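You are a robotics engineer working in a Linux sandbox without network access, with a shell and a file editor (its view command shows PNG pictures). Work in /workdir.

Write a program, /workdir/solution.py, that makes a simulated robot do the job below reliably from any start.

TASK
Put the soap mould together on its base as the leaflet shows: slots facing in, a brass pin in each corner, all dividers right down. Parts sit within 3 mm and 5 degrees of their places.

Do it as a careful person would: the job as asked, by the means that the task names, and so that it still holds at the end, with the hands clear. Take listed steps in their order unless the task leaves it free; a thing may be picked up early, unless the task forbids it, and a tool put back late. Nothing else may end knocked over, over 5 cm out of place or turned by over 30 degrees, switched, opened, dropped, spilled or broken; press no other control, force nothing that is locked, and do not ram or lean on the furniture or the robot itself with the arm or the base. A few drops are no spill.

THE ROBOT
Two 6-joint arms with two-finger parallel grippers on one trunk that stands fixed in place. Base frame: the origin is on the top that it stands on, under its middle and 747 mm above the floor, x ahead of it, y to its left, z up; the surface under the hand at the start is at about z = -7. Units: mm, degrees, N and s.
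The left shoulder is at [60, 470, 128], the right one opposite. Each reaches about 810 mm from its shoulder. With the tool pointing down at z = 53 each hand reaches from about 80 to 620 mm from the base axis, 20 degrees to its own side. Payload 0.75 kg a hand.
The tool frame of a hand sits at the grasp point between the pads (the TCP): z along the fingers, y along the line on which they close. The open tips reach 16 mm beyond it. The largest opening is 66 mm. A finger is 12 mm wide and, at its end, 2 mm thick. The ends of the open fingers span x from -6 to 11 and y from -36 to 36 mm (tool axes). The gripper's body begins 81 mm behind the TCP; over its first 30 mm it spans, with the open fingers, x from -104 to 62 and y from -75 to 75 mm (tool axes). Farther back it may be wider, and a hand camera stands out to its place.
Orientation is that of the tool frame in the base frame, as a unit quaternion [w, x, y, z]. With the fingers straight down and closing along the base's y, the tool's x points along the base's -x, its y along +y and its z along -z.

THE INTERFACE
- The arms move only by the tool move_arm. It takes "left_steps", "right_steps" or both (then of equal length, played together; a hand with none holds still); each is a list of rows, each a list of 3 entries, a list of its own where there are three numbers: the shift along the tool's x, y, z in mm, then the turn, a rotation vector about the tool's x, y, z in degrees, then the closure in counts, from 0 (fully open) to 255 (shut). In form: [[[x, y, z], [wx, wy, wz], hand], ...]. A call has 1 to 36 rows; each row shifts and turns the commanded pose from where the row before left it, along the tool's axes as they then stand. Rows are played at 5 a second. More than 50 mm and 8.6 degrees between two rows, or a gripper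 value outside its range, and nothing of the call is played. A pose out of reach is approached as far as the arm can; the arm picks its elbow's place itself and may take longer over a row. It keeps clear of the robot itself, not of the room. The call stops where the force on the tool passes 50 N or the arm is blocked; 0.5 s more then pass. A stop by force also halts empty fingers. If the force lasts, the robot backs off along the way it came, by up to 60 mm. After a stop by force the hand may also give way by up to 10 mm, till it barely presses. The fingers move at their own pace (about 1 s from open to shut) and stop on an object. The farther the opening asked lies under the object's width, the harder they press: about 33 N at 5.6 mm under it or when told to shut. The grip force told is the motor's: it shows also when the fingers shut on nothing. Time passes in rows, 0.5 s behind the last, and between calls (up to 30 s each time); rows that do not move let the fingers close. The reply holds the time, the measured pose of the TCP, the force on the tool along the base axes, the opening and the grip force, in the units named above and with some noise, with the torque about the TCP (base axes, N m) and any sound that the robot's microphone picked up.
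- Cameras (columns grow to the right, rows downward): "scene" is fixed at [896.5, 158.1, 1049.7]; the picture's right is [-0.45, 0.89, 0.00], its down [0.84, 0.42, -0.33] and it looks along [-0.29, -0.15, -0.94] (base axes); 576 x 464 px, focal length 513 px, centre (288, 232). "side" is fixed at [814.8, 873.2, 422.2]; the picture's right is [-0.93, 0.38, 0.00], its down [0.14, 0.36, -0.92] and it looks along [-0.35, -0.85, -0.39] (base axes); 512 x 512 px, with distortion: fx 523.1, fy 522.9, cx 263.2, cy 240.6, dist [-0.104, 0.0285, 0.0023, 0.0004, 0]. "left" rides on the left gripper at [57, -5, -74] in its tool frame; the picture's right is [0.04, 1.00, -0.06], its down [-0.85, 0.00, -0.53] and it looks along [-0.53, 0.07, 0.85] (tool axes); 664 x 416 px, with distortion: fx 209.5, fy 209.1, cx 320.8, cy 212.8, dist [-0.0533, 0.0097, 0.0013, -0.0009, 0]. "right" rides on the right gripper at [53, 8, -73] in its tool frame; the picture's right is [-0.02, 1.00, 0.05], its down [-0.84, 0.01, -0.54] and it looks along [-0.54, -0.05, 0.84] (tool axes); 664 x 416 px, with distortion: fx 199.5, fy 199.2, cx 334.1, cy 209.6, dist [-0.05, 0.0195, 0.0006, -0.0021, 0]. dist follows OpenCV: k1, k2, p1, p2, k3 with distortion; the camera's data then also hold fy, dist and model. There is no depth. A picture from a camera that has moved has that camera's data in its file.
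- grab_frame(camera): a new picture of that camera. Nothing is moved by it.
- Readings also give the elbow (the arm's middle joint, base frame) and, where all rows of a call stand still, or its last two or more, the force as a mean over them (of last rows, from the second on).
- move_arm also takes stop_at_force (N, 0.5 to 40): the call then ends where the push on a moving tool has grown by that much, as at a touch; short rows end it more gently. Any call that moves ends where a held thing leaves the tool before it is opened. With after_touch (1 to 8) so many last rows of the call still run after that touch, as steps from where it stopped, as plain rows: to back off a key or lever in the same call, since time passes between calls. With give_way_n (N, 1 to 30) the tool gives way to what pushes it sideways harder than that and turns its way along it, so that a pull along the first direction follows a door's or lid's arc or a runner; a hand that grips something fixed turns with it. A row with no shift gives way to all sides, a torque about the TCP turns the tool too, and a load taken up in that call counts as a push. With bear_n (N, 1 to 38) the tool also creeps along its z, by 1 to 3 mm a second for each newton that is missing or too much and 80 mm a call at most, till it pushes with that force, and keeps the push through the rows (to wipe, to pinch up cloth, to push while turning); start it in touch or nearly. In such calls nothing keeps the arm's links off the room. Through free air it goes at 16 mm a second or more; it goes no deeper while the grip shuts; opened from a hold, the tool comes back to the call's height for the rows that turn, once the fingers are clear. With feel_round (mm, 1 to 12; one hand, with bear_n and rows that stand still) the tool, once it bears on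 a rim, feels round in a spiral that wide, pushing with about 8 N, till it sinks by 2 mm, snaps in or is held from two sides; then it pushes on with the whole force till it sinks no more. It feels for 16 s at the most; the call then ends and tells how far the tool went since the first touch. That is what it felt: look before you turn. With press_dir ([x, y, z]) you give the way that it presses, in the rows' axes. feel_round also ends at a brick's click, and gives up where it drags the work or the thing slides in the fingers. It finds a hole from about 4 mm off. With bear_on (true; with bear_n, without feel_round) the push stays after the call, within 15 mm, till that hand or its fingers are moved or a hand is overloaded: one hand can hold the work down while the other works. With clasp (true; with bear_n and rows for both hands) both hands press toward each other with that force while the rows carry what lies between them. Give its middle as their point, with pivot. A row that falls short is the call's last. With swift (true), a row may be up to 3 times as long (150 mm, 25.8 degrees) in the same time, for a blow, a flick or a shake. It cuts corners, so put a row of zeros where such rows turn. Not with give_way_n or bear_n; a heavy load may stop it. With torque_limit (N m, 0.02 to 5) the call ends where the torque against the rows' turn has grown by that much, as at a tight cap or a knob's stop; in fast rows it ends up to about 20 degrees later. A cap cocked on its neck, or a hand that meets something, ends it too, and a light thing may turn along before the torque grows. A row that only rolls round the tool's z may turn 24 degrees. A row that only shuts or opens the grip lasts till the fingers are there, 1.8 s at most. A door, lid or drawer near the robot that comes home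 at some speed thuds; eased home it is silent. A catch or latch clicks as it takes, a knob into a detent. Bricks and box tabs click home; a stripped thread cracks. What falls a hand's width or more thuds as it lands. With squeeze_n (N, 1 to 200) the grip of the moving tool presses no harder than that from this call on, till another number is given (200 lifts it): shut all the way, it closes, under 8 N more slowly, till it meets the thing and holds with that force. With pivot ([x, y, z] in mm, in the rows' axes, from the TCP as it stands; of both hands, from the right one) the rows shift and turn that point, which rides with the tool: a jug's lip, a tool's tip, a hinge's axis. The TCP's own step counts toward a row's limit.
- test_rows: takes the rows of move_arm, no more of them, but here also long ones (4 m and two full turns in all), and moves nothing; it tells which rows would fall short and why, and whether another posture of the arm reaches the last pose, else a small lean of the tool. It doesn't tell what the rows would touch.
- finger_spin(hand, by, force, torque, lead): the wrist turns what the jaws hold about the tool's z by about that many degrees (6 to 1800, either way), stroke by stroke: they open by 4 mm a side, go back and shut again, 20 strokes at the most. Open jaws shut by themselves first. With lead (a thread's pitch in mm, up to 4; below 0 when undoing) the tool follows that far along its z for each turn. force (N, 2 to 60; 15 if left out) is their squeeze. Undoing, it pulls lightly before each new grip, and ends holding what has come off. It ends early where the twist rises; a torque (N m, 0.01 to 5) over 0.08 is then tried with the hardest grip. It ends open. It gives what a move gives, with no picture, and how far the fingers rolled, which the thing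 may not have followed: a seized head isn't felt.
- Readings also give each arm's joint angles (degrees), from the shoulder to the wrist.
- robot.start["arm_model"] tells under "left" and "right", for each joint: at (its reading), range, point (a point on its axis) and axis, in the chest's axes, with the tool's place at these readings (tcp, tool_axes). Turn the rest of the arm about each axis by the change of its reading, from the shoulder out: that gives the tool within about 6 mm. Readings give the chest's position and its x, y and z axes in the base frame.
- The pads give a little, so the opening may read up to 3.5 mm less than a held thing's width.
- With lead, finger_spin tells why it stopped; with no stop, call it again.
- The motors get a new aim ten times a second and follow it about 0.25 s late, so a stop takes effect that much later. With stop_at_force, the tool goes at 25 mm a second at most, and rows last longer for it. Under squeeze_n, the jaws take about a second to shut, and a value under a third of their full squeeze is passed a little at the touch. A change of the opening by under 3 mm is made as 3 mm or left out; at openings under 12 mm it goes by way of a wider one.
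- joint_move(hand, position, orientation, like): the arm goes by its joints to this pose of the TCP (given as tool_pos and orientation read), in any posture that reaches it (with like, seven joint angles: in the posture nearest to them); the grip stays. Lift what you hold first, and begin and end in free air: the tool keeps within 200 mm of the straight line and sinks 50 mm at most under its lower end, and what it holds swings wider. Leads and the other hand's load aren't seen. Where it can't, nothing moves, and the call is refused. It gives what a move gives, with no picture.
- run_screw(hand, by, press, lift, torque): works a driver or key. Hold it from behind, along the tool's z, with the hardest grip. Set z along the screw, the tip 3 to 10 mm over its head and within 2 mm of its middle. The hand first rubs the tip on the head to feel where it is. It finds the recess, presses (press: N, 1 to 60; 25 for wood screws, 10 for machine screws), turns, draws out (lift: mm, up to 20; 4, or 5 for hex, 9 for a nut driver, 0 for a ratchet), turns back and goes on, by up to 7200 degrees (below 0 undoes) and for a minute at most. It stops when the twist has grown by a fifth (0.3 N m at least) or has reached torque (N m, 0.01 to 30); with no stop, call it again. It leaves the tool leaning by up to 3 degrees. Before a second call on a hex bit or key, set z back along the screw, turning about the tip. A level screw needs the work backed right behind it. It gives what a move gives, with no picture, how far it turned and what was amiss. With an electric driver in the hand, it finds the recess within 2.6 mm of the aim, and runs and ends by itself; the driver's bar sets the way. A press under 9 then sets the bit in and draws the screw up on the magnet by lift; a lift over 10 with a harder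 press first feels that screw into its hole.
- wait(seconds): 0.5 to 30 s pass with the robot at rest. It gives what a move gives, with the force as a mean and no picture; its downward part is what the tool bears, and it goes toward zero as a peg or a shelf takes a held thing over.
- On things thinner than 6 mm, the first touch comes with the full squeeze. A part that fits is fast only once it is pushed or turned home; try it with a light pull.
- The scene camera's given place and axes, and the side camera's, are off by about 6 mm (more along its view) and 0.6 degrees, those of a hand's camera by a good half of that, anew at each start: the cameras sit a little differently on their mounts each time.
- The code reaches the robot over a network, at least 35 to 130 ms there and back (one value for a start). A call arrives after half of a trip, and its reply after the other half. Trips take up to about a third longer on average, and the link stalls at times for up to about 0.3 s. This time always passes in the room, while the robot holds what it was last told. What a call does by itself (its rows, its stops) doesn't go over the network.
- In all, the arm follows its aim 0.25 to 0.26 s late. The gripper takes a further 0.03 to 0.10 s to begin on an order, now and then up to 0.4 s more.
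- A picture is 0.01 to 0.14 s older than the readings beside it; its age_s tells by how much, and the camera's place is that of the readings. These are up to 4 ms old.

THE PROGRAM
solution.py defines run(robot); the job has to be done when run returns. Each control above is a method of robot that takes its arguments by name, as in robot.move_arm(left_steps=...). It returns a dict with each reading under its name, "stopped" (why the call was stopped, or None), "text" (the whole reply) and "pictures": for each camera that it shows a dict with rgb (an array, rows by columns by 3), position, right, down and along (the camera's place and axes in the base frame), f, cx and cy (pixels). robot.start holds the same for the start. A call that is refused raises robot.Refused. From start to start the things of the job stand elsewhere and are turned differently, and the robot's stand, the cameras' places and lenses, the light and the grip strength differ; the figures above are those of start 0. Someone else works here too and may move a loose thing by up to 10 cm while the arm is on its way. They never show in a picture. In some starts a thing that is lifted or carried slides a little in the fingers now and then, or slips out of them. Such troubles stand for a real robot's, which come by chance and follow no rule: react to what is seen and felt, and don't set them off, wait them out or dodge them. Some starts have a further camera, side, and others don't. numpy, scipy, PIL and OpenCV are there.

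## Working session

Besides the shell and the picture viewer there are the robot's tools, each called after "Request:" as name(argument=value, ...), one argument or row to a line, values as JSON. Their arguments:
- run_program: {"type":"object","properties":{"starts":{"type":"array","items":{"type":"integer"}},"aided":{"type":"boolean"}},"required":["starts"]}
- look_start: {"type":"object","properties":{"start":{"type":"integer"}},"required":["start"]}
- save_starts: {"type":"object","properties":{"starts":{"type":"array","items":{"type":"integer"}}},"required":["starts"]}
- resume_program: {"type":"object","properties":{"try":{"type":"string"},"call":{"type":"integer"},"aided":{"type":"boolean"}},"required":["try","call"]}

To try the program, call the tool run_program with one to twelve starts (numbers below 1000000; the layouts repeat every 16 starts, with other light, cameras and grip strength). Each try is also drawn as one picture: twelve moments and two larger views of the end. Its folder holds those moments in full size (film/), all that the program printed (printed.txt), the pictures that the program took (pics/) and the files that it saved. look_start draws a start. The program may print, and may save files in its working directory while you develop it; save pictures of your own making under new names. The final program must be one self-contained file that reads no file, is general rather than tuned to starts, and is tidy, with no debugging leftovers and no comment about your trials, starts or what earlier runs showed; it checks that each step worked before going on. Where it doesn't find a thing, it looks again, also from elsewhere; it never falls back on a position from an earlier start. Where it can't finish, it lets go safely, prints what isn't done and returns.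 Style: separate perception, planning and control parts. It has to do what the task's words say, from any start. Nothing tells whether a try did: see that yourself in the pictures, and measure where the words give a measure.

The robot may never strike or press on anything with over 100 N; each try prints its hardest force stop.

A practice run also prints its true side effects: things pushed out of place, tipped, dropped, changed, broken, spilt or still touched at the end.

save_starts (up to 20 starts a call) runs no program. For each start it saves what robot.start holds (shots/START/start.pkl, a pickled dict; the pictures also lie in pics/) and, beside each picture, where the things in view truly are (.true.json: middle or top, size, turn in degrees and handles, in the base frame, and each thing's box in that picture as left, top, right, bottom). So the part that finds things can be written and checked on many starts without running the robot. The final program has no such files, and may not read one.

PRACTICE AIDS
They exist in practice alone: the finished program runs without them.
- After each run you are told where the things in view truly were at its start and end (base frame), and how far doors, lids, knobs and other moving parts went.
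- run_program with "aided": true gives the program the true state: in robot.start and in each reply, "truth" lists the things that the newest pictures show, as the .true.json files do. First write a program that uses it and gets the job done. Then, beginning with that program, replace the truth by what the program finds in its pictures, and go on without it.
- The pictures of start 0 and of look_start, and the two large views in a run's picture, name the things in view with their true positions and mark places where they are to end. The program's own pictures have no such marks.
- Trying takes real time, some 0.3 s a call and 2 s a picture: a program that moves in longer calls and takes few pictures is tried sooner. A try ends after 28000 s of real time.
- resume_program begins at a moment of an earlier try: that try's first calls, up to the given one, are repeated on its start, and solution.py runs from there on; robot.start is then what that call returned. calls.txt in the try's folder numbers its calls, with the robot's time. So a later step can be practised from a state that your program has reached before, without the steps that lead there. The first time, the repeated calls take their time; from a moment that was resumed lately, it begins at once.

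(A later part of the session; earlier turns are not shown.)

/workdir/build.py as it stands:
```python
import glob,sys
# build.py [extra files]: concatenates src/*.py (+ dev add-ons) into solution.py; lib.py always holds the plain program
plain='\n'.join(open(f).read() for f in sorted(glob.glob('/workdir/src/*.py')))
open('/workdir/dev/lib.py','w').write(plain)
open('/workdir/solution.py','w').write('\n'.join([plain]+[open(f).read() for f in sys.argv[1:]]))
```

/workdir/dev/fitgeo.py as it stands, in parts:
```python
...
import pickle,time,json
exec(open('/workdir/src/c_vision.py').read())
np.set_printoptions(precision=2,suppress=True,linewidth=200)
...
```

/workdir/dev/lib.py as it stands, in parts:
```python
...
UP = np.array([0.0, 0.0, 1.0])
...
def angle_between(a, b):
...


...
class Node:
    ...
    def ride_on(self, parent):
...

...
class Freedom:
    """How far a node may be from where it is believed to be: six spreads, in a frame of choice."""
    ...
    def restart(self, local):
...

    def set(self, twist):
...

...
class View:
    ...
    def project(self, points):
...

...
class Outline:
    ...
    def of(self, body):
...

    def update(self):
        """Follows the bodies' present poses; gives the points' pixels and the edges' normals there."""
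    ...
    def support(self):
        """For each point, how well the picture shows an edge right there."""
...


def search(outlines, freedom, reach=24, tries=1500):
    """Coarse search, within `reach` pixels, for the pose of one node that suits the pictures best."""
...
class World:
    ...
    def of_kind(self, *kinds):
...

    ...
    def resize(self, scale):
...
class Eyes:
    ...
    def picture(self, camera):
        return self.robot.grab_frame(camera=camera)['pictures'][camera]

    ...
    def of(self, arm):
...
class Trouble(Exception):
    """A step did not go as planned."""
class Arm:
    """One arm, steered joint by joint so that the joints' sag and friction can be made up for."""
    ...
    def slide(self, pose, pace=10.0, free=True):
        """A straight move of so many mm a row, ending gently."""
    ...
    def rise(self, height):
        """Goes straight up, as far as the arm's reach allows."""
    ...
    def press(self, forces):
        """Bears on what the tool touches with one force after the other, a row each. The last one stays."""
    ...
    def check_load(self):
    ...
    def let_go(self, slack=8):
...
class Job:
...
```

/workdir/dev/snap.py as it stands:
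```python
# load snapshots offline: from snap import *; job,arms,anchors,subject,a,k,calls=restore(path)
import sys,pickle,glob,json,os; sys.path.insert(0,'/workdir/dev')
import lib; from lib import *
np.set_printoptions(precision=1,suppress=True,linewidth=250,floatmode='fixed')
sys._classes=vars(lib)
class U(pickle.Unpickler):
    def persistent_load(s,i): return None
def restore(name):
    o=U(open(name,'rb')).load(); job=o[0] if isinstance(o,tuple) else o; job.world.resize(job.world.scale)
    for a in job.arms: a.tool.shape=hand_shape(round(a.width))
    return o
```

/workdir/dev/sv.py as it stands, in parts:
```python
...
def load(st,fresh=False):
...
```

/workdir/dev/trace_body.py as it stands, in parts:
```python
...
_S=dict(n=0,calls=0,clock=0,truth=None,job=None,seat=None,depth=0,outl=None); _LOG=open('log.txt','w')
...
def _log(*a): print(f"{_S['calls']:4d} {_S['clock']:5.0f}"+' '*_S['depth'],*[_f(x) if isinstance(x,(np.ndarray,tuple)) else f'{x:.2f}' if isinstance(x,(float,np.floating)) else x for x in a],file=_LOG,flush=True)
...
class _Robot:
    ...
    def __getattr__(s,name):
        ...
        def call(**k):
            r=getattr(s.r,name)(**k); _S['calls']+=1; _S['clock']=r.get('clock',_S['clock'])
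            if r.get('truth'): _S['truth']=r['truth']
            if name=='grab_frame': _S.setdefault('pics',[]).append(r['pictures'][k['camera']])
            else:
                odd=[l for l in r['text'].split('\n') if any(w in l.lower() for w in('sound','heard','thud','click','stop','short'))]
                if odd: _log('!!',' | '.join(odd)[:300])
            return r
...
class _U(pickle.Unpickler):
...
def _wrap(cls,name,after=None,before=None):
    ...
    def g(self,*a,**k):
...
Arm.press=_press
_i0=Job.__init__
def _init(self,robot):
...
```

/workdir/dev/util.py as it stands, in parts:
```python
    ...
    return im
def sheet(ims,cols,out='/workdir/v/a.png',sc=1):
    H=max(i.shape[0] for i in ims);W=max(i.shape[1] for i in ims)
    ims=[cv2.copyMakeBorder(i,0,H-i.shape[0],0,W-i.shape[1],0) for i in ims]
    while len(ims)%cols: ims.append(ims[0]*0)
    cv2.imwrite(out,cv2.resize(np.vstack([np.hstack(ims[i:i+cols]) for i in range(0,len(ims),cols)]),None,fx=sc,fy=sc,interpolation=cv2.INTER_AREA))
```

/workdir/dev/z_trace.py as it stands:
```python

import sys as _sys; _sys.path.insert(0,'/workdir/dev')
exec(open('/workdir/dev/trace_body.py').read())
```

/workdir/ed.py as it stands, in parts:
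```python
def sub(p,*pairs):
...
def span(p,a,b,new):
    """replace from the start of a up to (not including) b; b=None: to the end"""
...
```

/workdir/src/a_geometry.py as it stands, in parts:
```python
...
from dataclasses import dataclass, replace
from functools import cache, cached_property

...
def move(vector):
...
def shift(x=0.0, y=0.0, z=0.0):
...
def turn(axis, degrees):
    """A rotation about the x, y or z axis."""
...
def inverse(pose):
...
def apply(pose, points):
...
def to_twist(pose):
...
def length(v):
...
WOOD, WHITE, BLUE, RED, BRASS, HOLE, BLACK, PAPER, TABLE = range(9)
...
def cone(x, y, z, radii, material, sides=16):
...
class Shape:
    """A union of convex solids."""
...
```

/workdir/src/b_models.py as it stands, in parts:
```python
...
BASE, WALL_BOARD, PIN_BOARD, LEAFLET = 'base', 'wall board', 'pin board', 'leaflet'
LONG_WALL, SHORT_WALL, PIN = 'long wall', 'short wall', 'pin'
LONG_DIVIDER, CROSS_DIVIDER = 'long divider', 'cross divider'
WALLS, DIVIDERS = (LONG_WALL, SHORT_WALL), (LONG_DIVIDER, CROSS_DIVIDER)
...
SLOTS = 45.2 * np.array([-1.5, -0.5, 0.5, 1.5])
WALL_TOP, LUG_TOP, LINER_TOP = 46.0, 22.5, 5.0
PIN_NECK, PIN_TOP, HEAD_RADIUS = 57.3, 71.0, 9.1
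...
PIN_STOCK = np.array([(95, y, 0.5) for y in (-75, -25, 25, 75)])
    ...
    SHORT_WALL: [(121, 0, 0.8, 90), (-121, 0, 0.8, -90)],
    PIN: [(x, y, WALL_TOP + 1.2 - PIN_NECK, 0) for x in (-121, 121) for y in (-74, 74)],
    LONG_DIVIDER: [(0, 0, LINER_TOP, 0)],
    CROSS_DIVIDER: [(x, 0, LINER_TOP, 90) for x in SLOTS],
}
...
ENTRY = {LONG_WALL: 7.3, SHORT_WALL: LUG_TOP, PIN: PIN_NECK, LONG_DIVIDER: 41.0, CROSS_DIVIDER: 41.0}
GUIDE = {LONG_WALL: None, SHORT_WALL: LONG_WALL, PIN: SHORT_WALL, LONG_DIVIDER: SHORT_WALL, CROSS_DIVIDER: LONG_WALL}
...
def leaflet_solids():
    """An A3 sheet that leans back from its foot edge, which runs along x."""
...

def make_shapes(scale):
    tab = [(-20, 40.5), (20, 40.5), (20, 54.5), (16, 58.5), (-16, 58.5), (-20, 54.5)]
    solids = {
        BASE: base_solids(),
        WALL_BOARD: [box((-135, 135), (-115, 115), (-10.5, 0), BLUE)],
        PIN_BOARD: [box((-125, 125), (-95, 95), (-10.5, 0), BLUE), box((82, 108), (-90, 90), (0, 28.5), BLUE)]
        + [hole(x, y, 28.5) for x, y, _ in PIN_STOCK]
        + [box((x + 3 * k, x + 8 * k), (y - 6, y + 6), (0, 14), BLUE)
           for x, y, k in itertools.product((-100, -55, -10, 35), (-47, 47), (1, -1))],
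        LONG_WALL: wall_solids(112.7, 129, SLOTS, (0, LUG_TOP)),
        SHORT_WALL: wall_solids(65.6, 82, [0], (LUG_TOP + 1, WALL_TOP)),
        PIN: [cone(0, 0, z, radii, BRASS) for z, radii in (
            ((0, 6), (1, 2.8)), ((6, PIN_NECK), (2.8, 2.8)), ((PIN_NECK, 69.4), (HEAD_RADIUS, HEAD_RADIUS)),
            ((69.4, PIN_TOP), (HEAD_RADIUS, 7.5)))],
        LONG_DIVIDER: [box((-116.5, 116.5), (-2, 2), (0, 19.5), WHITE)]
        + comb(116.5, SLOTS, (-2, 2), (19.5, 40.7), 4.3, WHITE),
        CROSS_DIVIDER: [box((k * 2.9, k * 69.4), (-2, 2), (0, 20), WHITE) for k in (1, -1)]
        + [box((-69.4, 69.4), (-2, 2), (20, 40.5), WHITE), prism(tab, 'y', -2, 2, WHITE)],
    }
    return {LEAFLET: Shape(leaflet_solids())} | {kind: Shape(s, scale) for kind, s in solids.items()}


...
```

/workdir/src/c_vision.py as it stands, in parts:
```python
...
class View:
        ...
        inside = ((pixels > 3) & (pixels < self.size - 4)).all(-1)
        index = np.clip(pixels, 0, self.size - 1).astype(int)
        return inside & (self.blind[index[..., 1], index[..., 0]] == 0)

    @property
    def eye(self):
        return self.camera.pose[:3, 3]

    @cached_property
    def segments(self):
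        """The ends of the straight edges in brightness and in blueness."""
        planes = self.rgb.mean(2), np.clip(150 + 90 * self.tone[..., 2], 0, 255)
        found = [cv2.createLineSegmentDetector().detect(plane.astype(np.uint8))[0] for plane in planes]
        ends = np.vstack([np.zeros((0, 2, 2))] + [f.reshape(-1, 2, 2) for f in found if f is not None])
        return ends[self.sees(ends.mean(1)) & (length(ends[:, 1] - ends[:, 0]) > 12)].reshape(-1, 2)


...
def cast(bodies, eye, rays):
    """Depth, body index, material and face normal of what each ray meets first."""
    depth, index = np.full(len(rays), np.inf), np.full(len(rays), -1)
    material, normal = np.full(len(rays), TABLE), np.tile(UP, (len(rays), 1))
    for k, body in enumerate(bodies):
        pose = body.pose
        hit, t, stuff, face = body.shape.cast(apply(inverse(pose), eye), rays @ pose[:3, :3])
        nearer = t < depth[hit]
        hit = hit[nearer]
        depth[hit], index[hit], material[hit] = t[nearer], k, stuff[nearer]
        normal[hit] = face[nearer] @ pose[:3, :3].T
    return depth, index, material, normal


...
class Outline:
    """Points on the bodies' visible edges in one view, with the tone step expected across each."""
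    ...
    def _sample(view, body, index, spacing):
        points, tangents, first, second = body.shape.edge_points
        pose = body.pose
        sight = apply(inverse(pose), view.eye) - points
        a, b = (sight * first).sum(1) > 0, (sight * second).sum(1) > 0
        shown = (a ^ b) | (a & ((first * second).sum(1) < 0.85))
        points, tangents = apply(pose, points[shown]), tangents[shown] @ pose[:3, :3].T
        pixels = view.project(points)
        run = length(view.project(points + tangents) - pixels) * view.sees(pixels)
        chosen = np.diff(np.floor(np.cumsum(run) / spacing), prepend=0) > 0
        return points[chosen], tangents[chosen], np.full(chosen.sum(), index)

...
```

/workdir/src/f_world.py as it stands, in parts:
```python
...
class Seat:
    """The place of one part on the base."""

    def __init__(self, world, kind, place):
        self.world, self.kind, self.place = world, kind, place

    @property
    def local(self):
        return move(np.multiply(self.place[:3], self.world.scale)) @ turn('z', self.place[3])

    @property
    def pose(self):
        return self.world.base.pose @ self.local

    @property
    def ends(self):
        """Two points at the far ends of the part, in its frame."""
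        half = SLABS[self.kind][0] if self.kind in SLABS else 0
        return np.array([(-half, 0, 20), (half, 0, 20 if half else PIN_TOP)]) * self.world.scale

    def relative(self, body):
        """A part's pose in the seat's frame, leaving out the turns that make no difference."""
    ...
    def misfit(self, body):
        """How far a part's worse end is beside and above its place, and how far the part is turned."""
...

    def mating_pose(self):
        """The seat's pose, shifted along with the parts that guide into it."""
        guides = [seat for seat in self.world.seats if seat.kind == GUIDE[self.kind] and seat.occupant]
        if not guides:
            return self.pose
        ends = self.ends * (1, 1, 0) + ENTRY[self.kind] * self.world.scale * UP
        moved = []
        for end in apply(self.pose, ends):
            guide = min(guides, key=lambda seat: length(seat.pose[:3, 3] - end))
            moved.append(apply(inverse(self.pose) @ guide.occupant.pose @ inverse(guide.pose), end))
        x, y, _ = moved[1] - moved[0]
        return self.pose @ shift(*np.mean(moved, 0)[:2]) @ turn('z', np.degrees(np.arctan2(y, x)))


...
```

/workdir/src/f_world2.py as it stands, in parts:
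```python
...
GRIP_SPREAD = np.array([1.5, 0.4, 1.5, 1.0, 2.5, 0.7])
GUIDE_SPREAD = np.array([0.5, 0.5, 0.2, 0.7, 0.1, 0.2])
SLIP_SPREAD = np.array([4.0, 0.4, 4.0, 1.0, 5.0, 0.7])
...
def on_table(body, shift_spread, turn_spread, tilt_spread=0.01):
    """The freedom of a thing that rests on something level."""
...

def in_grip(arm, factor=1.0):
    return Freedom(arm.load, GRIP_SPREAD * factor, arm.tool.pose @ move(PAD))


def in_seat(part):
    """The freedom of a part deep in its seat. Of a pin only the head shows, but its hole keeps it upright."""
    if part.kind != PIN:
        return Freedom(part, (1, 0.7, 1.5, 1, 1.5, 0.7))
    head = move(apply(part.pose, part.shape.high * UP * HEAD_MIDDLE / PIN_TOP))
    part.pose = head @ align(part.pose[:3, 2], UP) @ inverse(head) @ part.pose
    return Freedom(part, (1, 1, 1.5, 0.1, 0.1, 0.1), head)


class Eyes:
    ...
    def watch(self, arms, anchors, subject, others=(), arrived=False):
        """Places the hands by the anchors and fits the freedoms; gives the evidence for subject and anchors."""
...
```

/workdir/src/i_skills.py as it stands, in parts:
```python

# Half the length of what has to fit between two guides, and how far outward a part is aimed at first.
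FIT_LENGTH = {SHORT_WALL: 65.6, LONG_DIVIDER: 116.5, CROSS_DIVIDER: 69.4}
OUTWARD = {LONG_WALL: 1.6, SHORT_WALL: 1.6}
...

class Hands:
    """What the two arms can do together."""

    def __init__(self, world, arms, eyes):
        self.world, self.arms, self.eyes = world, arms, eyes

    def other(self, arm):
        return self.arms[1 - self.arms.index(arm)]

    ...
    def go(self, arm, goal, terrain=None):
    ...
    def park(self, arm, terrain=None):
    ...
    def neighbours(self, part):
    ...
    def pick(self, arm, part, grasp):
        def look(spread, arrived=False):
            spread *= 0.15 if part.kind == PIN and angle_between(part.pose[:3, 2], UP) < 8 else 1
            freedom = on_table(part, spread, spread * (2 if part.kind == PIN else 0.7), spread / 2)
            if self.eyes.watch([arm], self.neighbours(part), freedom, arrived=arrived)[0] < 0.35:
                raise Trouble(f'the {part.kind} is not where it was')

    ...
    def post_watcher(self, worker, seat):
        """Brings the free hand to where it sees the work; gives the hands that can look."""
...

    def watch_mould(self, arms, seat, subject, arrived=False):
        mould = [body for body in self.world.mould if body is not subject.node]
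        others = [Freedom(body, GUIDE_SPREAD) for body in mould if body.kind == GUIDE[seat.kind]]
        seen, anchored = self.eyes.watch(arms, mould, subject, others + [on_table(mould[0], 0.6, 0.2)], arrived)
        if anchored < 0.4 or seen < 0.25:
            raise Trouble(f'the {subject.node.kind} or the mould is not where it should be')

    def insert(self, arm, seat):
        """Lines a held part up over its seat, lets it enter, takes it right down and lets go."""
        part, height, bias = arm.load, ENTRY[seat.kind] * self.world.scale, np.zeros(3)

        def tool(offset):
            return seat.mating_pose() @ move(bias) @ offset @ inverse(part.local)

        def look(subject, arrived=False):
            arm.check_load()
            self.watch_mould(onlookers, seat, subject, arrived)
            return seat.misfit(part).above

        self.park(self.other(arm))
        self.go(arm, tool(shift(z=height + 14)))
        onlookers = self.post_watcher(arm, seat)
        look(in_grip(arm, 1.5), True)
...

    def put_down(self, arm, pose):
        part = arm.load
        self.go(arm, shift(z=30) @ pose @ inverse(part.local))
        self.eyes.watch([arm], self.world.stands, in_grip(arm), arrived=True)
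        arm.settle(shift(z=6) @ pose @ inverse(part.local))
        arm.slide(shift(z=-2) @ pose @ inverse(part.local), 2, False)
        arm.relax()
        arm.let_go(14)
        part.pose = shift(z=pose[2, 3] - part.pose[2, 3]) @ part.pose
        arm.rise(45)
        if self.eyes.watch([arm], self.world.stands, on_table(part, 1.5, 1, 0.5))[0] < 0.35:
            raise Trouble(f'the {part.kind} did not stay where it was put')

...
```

```bash
cd /workdir && cp -r src src_016 && cat > src/h_control2.py <<'E'

# Half the length of what has to fit between two guides, and how far the part is slid to and fro to get it in.
CLOSE_FIT = {SHORT_WALL: (65.6, 2.1), LONG_DIVIDER: (116.5, 1.2), CROSS_DIVIDER: (69.4, 1.2)}
OUTWARD = {LONG_WALL: 1.6, SHORT_WALL: 1.6}
FEELING = np.array([(0, 0), (0, 0), (0, 1.4), (0, -1.4), (1.4, 0), (-1.4, 0), (0, 0), (1.6, 1.6), (-1.6, -1.6),
                    (-1.6, 1.6), (1.6, -1.6)])
ROCKING = np.array([(0, 0), (0, -1), (1, 0), (0, 1), (-1, 0), (0, -1), (0, 1), (0, 0)])


def rocking_push(force, axes):
    """Forces that bear down while they sway to all sides, and end in a light push."""
    forces = np.c_[ROCKING * (1.5 + force / 5), [-force] * (len(ROCKING) - 1) + [-3]]
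    return np.repeat(forces, 2, 0) @ axes[:3, :3].T


class Insertion:
    """Takes one held part into its seat: lined up by sight, and lowered by feel."""

    def __init__(self, arm, seat, watch):
        self.arm, self.seat, self.watch = arm, seat, watch
        self.part, self.height = arm.load, ENTRY[seat.kind] * seat.world.scale
        self.bias = np.zeros(2)

    @property
    def level(self):
        return self.seat.relative(self.part)[2, 3]

    def goal(self, offset):
        """The part's pose at an offset from its seat. Near the mouth it goes by the guides."""
        middle = self.seat.mating_pose() if offset[2, 3] > self.height - 15 else self.seat.pose
        return middle @ shift(y=-OUTWARD.get(self.seat.kind, 0) * np.clip(offset[2, 3] / 3, 0.3, 1)) @ offset

    def tool(self, offset):
        return self.goal(offset) @ inverse(self.part.local)

    def stray(self, offset):
        """Where the two ends of the part's foot are, seen from where they should be."""
        feet = self.seat.ends * (1, 0, 0)
        return apply(inverse(self.goal(offset)) @ self.part.pose, feet) - feet

    def is_at(self, offset, tolerance):
        return length(self.stray(offset) * (1, 1, 0.35)).max() < tolerance

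    def look(self, arrived=False):
        self.arm.check_load()
        self.watch(in_seat(self.part) if self.level < self.height / 3 else in_grip(self.arm, 1.3), arrived)

    def steer(self, offset, tolerance=0.8, free=True):
        for _ in range(4 if free else 2):
            if self.is_at(offset, tolerance):
                break
            self.arm.slide(self.tool(offset), 6 if free else 2.5, free)

    def line_up(self, offset):
        for _ in range(4):
            self.steer(offset)
            self.look()
            if self.is_at(offset, 1.2):
                break

    def lower(self, aside, bottom, patience):
        """Goes down in short steps; tells whether the part kept up to within so many mm."""
        for level in np.linspace(self.level, bottom, int((self.level - bottom) / 6) + 2)[1:]:
            self.arm.slide(self.tool(shift(*aside, level)), 4, False)
            if self.level > level + patience:
                return False
        return True

    def thread(self, aside, end):
        """Gets a close fit between its guides, one end first; tells whether it kept to its way."""
        half, sway = CLOSE_FIT[self.seat.kind]
        tilt = turn('y', end * np.degrees(3.5 / half))
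        back, forth = (shift(aside[0] / 2 + k * sway * end, aside[1], self.height) for k in (-1, 1))
        self.line_up(back @ shift(z=7) @ tilt)
        self.arm.slide(self.tool(back @ tilt), 2.5, False)
        if self.seat.kind in DIVIDERS and self.stray(back @ tilt)[0, 0] * end < -1.2:
            return False
        self.steer(forth @ tilt, 1.0, False)
        return self.seat.kind in WALLS or self.stray(forth @ tilt)[0, 0] * end < 1.3

    def enter(self, aside, end):
        """One try at getting the part into the mouth of its seat; tells whether it is in."""
        depth = max(self.height - 13, -2)
        if self.seat.kind in CLOSE_FIT:
            aim = np.array([0.6 * CLOSE_FIT[self.seat.kind][1] * end, aside[1]])
            if not self.thread(aside, end):
                return False
        else:
            aim = aside + self.bias
            self.line_up(shift(*aim, self.height + 3))
        self.arm.slide(self.tool(shift(*aim, self.height - 4)), 2.5, False)
        self.bias = (self.bias - self.stray(shift(*aim, self.height)).mean(0)[:2].clip(-3, 3)) / 2
        if not self.lower(aside if self.seat.kind in CLOSE_FIT else aim, depth, 5):
            return False
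        self.look()
        return self.seat.misfit(self.part).above < max(depth + 6.5, 3.5)

    def sink(self):
        """Takes an entered part right down, easing it up and aside where it catches; tells whether it went."""
        for count, aside in enumerate(FEELING[:7]):
            if count:
                self.arm.slide(self.tool(shift(z=self.level + 5)), 4, False)
                self.look()
            if self.level > 6:
                self.steer(shift(*aside, self.level), 1.3, False)
            if self.lower(aside, -3, 5.5 + count) or self.level < 6:
                break
        else:
            return False
        for force in (4, 9, 16):
            self.arm.press(rocking_push(force, self.seat.pose))
            self.look()
            if self.seat.misfit(self.part).above < 1 + force / 16:
                return True
        return self.seat.misfit(self.part).above < (2.5 if self.seat.kind in WALLS else 7)

    def run(self):
        self.look(True)
        for count, aside in enumerate(FEELING):
            if self.enter(aside, (-1) ** count) and self.sink():
                return
            self.arm.rise(max(self.height + 8 - self.level, 3))
            self.look()
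        raise Trouble(f'the {self.part.kind} does not go in')
E
python - <<'E'
from ed import *
p='src/i_skills.py'
span(p,"\n# Half the length of what has","class Hands:","\n")
span(p,"    def watch_mould(","    def put_down(",'''    def watch_mould(self, arms, seat, subject, arrived=False):
        mould = [body for body in self.world.mould if body is not subject.node]
        others = [in_place(guide) for guide in seat.guides] + [on_table(self.world.base, 0.6, 0.2)]
        seen, anchored = self.eyes.watch(arms, mould, subject, others, arrived)
        if anchored < 0.4 or seen < 0.25:
            raise Trouble(f'the {subject.node.kind} or the mould is not where it should be')

    def insert(self, arm, seat):
        """Takes a held part right down into its seat while the other hand watches, and lets go."""
        part, onlookers = arm.load, []
        insertion = Insertion(arm, seat, partial(self.watch_mould, onlookers, seat))
        self.park(self.other(arm))
        self.go(arm, insertion.tool(shift(z=insertion.height + 14)))
        onlookers += self.post_watcher(arm, seat)
        insertion.run()
        arm.let_go()
        part.ride_on(self.world.base)
        arm.rise(40)
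        self.watch_mould(onlookers, seat, in_seat(part))
        self.park(self.other(arm))

''')
sub('src/a_geometry.py','import cache, cached_property','import cache, cached_property, partial')
sub('src/f_world.py','''    def mating_pose(self):
        """The seat's pose, shifted along with the parts that guide into it."""
        guides = [seat for seat in self.world.seats if seat.kind == GUIDE[self.kind] and seat.occupant]
''','''    @property
    def guides(self):
        return [seat for seat in self.world.seats if seat.kind == GUIDE[self.kind] and seat.occupant]

    def mating_pose(self):
        """The seat's pose, shifted along with the parts that guide into it."""
        guides = self.guides
''')
sub('src/f_world2.py','''def in_seat(part):''','''def in_place(seat):
    """The play that a part has about its seat."""
    part = seat.occupant
    freedom = Freedom(part, PLAY, part.pose)
    twist = to_twist(seat.relative(part))
    freedom.restart(part.local @ inverse(seat.relative(part)))
    freedom.set(twist.clip(-2 * PLAY, 2 * PLAY))
    return freedom


def in_seat(part):''','GUIDE_SPREAD = np.array([0.5, 0.5, 0.2, 0.7, 0.1, 0.2])','PLAY = np.array([0.6, 0.4, 0.15, 0.7, 0.08, 0.2])')
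sub('src/b_models.py',"LONG_DIVIDER: [(0, 0, LINER_TOP, 0)]","LONG_DIVIDER: [(0, 0, LINER_TOP + 0.5, 0)]","[(x, 0, LINER_TOP, 90) for x in SLOTS]","[(x, 0, LINER_TOP + 1, 90) for x in SLOTS]","WALL_TOP + 1.2 - PIN_NECK","WALL_TOP + 1.7 - PIN_NECK")
sub('dev/trace_body.py',"for w in('sound','heard','thud','click','stop','short'))]","for w in('sound','heard','thud','click','stopped','short'))]",
"_i0=Job.__init__","""for _n in('enter','sink'): _wrap(Insertion,_n,lambda s,r,*a:None if r else _log('  failed'),lambda s,*a:_S.update(ins=s))
_s0=Arm.slide
def _slide(self,pose,*a,**k):
    _s0(self,pose,*a,**k); i=_S.get('ins')
    if i is not None and i.part is self.load:
        I=inverse(i.seat.pose); g=to_twist(I@pose@i.part.local); t=to_twist(I@i.part.pose); _log('. aim',g[:3],'err',t-g)
Arm.slide=_slide
_i0=Job.__init__""")
E
grep -n "ENTRY" src/*.py | cut -c1-170
```

```text
src/b_models.py:35:ENTRY = {LONG_WALL: 7.3, SHORT_WALL: LUG_TOP, PIN: PIN_NECK, LONG_DIVIDER: 41.0, CROSS_DIVIDER: 41.0}
src/f_world.py:55:            if body.parent in (None, self.world.base) and beside < 6 and above < ENTRY[self.kind] - 3 and turned < 10:
src/f_world.py:68:        ends = self.ends * (1, 1, 0) + ENTRY[self.kind] * self.world.scale * UP
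src/g_planning.py:181:    over = seat.pose @ shift(z=ENTRY[part.kind])
src/g_planning2.py:100:        self.lift = ENTRY[kind] * world.scale + 14
src/h_control2.py:21:        self.part, self.height = arm.load, ENTRY[seat.kind] * seat.world.scale
```

```bash
cd /workdir && export OMP_NUM_THREADS=1 OPENBLAS_NUM_THREADS=1 && python - <<'E'
import json,glob,numpy as np
rows=[]
for st in range(56):
    try: T=json.load(open(f'shots/{st}/pics/000_scene.true.json'))['things']
    except Exception: continue
    b=[t for t in T if 'base' in t['name']][0]; s=b['size'][0]/300; tab=b['foot_top_z'][0]
    pb=[t for t in T if 'board' in t['name'] or 'rack' in t['name'] or 'tray' in t['name']]
    pb=[t for t in pb if abs(t['size'][0]/s-250)<8]
    n=0
    for p in T:
        if 'corner pin' in p['name'] and p['tilt']<10 and pb:
            a=np.radians(pb[0]['yaw']); d=np.subtract(p['centre'],pb[0]['centre'])[:2]@np.array([[np.cos(a),-np.sin(a)],[np.sin(a),np.cos(a)]])/s
            rows.append((abs(d[0]),abs(d[1]),(p['centre'][2]-tab)/s,p['size'][2]/s,p['tilt'])); n+=1
    if st<16: print(st,n,end='; ')
r=np.array(rows); print(len(r)); print(r.mean(0),r.std(0)); print(r[r[:,1]<50,1].mean(),r[r[:,1]>50,1].mean())
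E
```

```text
0 0; 1 0; 2 0; 3 0; 4 0; 5 0; 7 0; 8 0; 9 0; 10 0; 11 0; 12 0; 13 0; 15 0; 0
nan nan<stdin>:15: RuntimeWarning: Mean of empty slice.
numpy/_core/_methods.py:144: RuntimeWarning: invalid value encountered in scalar divide
  ret = ret.dtype.type(ret / rcount)
numpy/_core/_methods.py:222: RuntimeWarning: Degrees of freedom <= 0 for slice
  ret = _var(a, axis=axis, dtype=dtype, out=out, ddof=ddof,
numpy/_core/_methods.py:180: RuntimeWarning: invalid value encountered in divide
  arrmean = um.true_divide(arrmean, div, out=arrmean,
numpy/_core/_methods.py:214: RuntimeWarning: invalid value encountered in scalar divide
  ret = ret.dtype.type(ret / rcount)
Traceback (most recent call last):
  File "<stdin>", line 15, in <module>
IndexError: too many indices for array: array is 1-dimensional, but 2 were indexed
```

```bash
cd /workdir && export OMP_NUM_THREADS=1 OPENBLAS_NUM_THREADS=1 && python - <<'E' 2>&1 | tail
import json,glob,numpy as np
rows=[]; names=set()
for st in range(56):
    T=[t for f in glob.glob(f'shots/{st}/pics/*.true.json') for t in json.load(open(f))['things']]
    if not T: continue
    T=list({(t['name'],*t['centre']):t for t in T if 'centre' in t}.values())
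    b=[t for t in T if 'mould base' in t['name']][0]; s=b['size'][0]/300; tab=b['foot_top_z'][0]
    if st==3: print({(t['name'],*t['size']) for t in T})
    pb=[t for t in T if abs(max(t['size'])/s-250)<8 and abs(sorted(t['size'])[1]/s-190)<8]
    n=0
    for p in T:
        if 'corner pin' in p['name'] and p['tilt']<10 and pb:
            a=np.radians(pb[0]['yaw']); d=np.subtract(p['centre'],pb[0]['centre'])[:2]@np.array([[np.cos(a),-np.sin(a)],[np.sin(a),np.cos(a)]])/s
            d=sorted(abs(d)); rows.append((d[1],d[0],(p['centre'][2]-tab)/s,p['size'][2]/s,p['tilt'])); n+=1
    if st<16: print(st,n,end='; ')
r=np.array(rows); print(len(r)); print(r.mean(0),r.std(0)); print(r[r[:,1]<50,1].mean(),r[r[:,1]>50,1].mean())
E
```

```text
0 2; 1 2; 2 0; {('short mould wall', 155.0, 15.0, 43.0), ('long divider', 219.0, 4.0, 39.0), ('brass corner pin', 17.0, 17.0, 67.0), ('cross divider', 131.0, 4.0, 56.0), ('long mould wall', 243.0, 15.0, 43.0), ('soap mould base', 283.0, 188.0, 38.0), ('divider board', 179.0, 236.0, 38.0)}
3 3; 4 2; 5 0; 7 1; 8 0; 9 2; 10 0; 11 0; 12 0; 13 0; 15 3; 70
[95.09422811 34.37403583 47.57263086 70.8681526   1.05714286] [ 1.96410744 19.35981955  0.20068437  0.27420727  1.47246843]
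25.148312184177918 74.82528566902535
```

```bash
cd /workdir && export OMP_NUM_THREADS=1 OPENBLAS_NUM_THREADS=1 && python - <<'E' 2>&1 | tail -22
import json,glob,numpy as np
for st in range(36):
    T=[t for f in glob.glob(f'shots/{st}/pics/*.true.json') for t in json.load(open(f))['things']]
    if not T: continue
    T=list({(t['name'],*t['centre']):t for t in T if 'centre' in t}.values())
    b=[t for t in T if 'mould base' in t['name']][0]; s=b['size'][0]/300; tab=b['foot_top_z'][0]
    pb=[t for t in T if t['name']=='divider board']; o=[]
    for p in T:
        if 'corner pin' in p['name'] and p['tilt']<10 and pb:
            a=np.radians(pb[0]['yaw']); d=np.subtract(p['centre'],pb[0]['centre'])[:2]@np.array([[np.cos(a),-np.sin(a)],[np.sin(a),np.cos(a)]])/s
            o.append(f"({d[0]:.1f},{d[1]:.1f};{p['tilt']})")
    if o: print(st,*o)
E
```

```text
0 (-25.3,-95.4;0) (25.1,-95.2;0)
1 (-24.8,-94.7;0) (25.3,-95.2;0)
3 (-23.2,-94.9;2) (26.5,-94.0;2) (73.9,-93.8;2)
4 (-25.9,-96.0;4) (26.2,-94.3;2)
7 (-25.6,-94.8;0)
9 (-25.2,-95.2;0) (74.6,-93.2;2)
15 (-24.6,-95.0;0) (24.7,-95.8;0) (75.1,-95.6;0)
16 (-25.3,-95.4;0) (25.1,-95.2;0)
17 (-24.8,-94.7;0) (25.3,-95.2;0)
19 (-23.2,-94.9;2) (26.3,-95.1;2) (74.9,-93.9;0)
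21 (-25.5,-94.9;0)
22 (-23.0,-94.2;3) (26.5,-94.7;0)
23 (-25.6,-94.8;0)
24 (-24.5,-93.8;3) (24.5,-96.2;0) (74.7,-97.7;3)
27 (-23.3,-95.1;2) (24.5,-95.6;3)
28 (-24.8,-94.3;0) (24.8,-94.3;0)
30 (-75.4,-94.8;0) (-25.1,-94.5;0) (24.6,-95.0;0) (74.3,-95.5;0)
31 (-24.6,-95.0;0) (26.7,-94.9;2) (75.1,-95.6;0)
32 (-25.3,-95.4;0) (25.1,-95.2;0)
33 (-24.8,-94.7;0) (25.3,-95.2;0)
35 (-23.2,-94.9;2) (26.3,-95.1;2) (73.9,-93.8;2)
```

```bash
cd /workdir/dev && export OMP_NUM_THREADS=1 OPENBLAS_NUM_THREADS=1 && (cd .. && python build.py dev/z_trace.py) && cat >> snap.py <<'E'
_idx={}
def picture(run,call,cam=None):
    """the picture that call number `call` (1-based) took"""
    if run not in _idx:
        grabs=[int(l.split()[0]) for l in open(run+'/calls.txt') if 'grab_frame' in l]
        fs=sorted([f for f in glob.glob(run+'/pics/*.png') if not os.path.basename(f).startswith('000_')],key=lambda f:int(os.path.basename(f).split('_')[0]))
        _idx[run]=dict(zip(grabs[len(grabs)-len(fs):],fs))
    f=_idx[run][call]; d=json.load(open(f[:-4]+'.json')); d['rgb']=cv2.imread(f)[...,::-1].copy(); assert cam is None or cam in f,(f,cam); return d
def replay(run,n):
    job,arms,anchors,subject,a,k,calls=o=restore(f'{run}/s{n:03d}.pkl'); q=iter(range(calls+1,calls+9))
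    job.eyes.picture=lambda cam:picture(run,next(q),cam)
    return o
def draw(o,sc=2):
    v=o.view; im=cv2.resize(v.rgb[...,::-1].astype(np.uint8),None,fx=sc,fy=sc,interpolation=cv2.INTER_CUBIC)
    if len(o):
        sp=o.support(); px,_=o.update()
        for p,s in zip(px,sp): cv2.circle(im,tuple(((p+.5)*sc*16-8).astype(int).tolist()),16,(0,255,0) if s>.5 else (255,0,255),-1,cv2.LINE_AA,4)
    return im
def around(im,c,r,sc): 
    im=cv2.copyMakeBorder(im,r*sc,r*sc,r*sc,r*sc,0); x,y=np.clip((np.asarray(c)*sc).astype(int),0,np.array(im.shape[1::-1])-2*r*sc); return im[y:y+2*r*sc,x:x+2*r*sc].copy()
def sheet(ims,cols,out='/workdir/v/a.png'):
    ims=list(ims)
    while len(ims)%cols: ims.append(ims[0]*0)
    cv2.imwrite(out,np.vstack([np.hstack(ims[i:i+cols]) for i in range(0,len(ims),cols)]))
def looks(pattern,runs='016'):
    """(run, n) of the looks that follow log lines matching the pattern"""
    import re
    for run in sorted(glob.glob(f'/workdir/runs/{runs}_start*')):
        on=False
        for l in open(run+'/log.txt'):
            m=re.search(r' o(\d\d\d) ev',l)
            if m and on: yield run,int(m[1])
            elif not m and '. aim' not in l: on=bool(re.search(pattern,l))
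E
cat > t2.py <<'E'
from snap import *
ims=[]
for run,n in looks('PICK (left|right) pin','01[56]'):
    try: job,arms,anchors,subject,a,k,calls=replay(run,n)
    except Exception as e: continue
    p=subject.node
    if angle_between(p.pose[:3,2],UP)>10: continue
    v=job.eyes.of(arms[0]); im=around(cv2.resize(v.rgb[...,::-1].astype(np.uint8),None,fx=2,fy=2,interpolation=cv2.INTER_CUBIC),v.project(apply(p.pose,(0,0,58))),50,2)
    cv2.putText(im,f'{run[-2:]}/{n}',(2,12),0,.45,(0,0,255)); ims.append(im)
print(len(ims)); sheet(ims[:45],9)
E
python t2.py
```

```text
31
```

View /workdir/v/a.png

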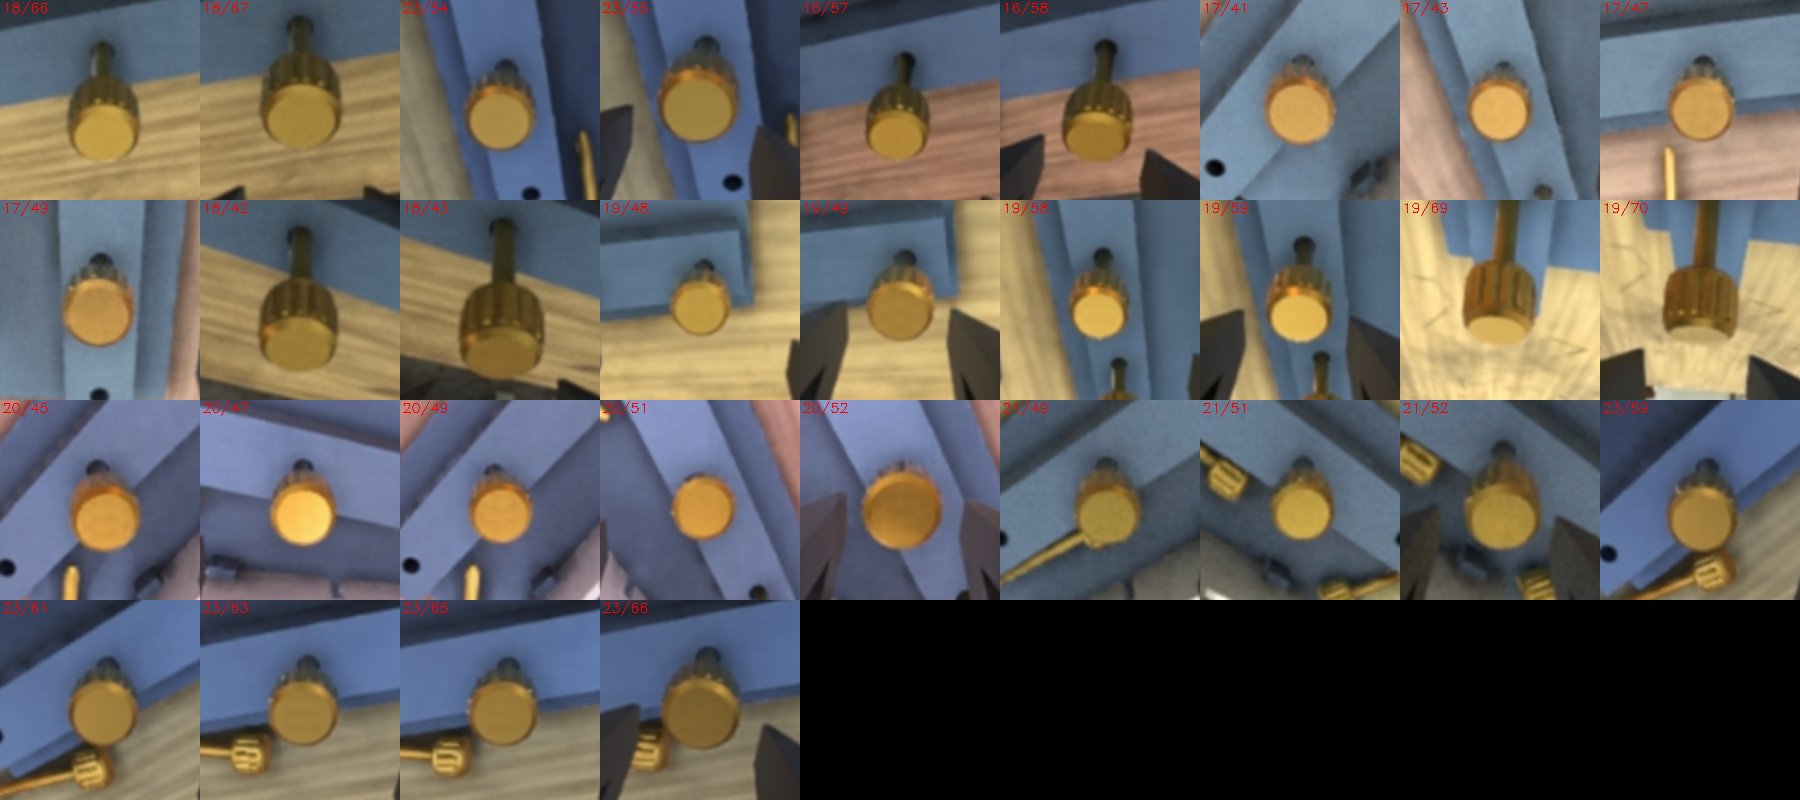

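```bash
cd /workdir && export OMP_NUM_THREADS=1 OPENBLAS_NUM_THREADS=1 && python - <<'E'
from ed import *
sub('src/a_geometry.py','''    @cached_property
    def edge_points(self):''','''    def seen_from(self, eye):
        return self

    @cached_property
    def edge_points(self):''')
sub('src/b_models.py','''def make_shapes(scale):''','''class PinShape(Shape):
    """A pin. Seen from above, only its cap shows, as its sides then mirror what is behind them."""

    def __init__(self, scale):
        rings = [(0, 1.2), (4, 2.8), (PIN_NECK, 2.8), (PIN_NECK, HEAD_RADIUS), (69.4, HEAD_RADIUS), (PIN_TOP, 7.5)]
        solids = [cone(0, 0, (a, b), (r, s), BRASS) for (a, r), (b, s) in itertools.pairwise(rings) if b > a]
        super().__init__(solids, scale)
        self.cap = Shape(solids[-1:], scale)

    def seen_from(self, eye):
        return self.cap if angle_between(eye - self.cap.centre, UP) < 39 else self


def make_shapes(scale):''','''        PIN: [cone(0, 0, z, radii, BRASS) for z, radii in (
            ((0, 6), (1, 2.8)), ((6, PIN_NECK), (2.8, 2.8)), ((PIN_NECK, 69.4), (HEAD_RADIUS, HEAD_RADIUS)),
            ((69.4, PIN_TOP), (HEAD_RADIUS, 7.5)))],
''','','''    return {LEAFLET: Shape(leaflet_solids())} | {kind''','''    return {LEAFLET: Shape(leaflet_solids()), PIN: PinShape(scale)} | {kind''',
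"PIN: PIN_NECK, LONG_DIVIDER: 41.0, CROSS_DIVIDER: 41.0}","PIN: 55.0, LONG_DIVIDER: 41.0, CROSS_DIVIDER: 40.5}")
sub('src/c_vision.py','''        hit, t, stuff, face = body.shape.cast(apply(inverse(pose), eye), rays @ pose[:3, :3])
''','''        origin = apply(inverse(pose), eye)
        hit, t, stuff, face = body.shape.seen_from(origin).cast(origin, rays @ pose[:3, :3])
''','''        points, tangents, first, second = body.shape.edge_points
        pose = body.pose
        sight = apply(inverse(pose), view.eye) - points
''','''        pose = body.pose
        eye = apply(inverse(pose), view.eye)
        points, tangents, first, second = body.shape.seen_from(eye).edge_points
        sight = eye - points
''')
sub('src/h_control2.py',"aim = np.array([0.6 * CLOSE_FIT","aim = np.array([CLOSE_FIT")
sub('src/f_world2.py','''def in_grip(arm''','''def at_rest(part, spread):
    """The freedom of a loose part. An upright pin stands in a hole and can only lean."""
    if part.kind == PIN and angle_between(part.pose[:3, 2], UP) < 10:
        return Freedom(part, (0.4, 0.4, 0.3, spread, spread, 0.01), part.pose)
    return on_table(part, spread, spread * (2 if part.kind == PIN else 0.7), spread / 2)


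def in_grip(arm''')
sub('src/i_skills.py','''            spread *= 0.15 if part.kind == PIN and angle_between(part.pose[:3, 2], UP) < 8 else 1
            freedom = on_table(part, spread, spread * (2 if part.kind == PIN else 0.7), spread / 2)
            if self.eyes.watch([arm], self.neighbours(part), freedom, arrived=arrived)[0] < 0.35:''','''            if self.eyes.watch([arm], self.neighbours(part), at_rest(part, spread), arrived=arrived)[0] < 0.35:''')
E
python build.py dev/z_trace.py; cd dev; cat > t2.py <<'E'
from snap import *
ims=[]
for run,n in looks('PICK (left|right) pin','01[56]'):
    try: job,arms,anchors,subject,a,k,calls=replay(run,n)
    except Exception as e: continue
    p=subject.node; w=job.world
    if angle_between(p.pose[:3,2],UP)>10: continue
    home=min(w.of_kind(PIN_BOARD)[0].pose@move(PIN_STOCK*w.scale),key=lambda q:length((q-p.pose)[:3,3])); p.pose=home
    ev=job.eyes.watch(arms,anchors,at_rest(p,2.5),*a,**k); job.eyes.picture=lambda c:picture(run,calls+1)
    v=job.eyes.of(arms[0]); im=around(draw(Outline(v,w.bodies,[p],3)),v.project(apply(p.pose,(0,0,58))),50,2)
    cv2.putText(im,f'{run[-2:]}/{n} {ev[0]:.2f} {angle_between(p.pose[:3,2],UP):.1f}',(2,12),0,.45,(0,0,255)); ims.append(im)
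print(len(ims)); sheet(ims[:45],9)
E
python t2.py
```

```text
31
```

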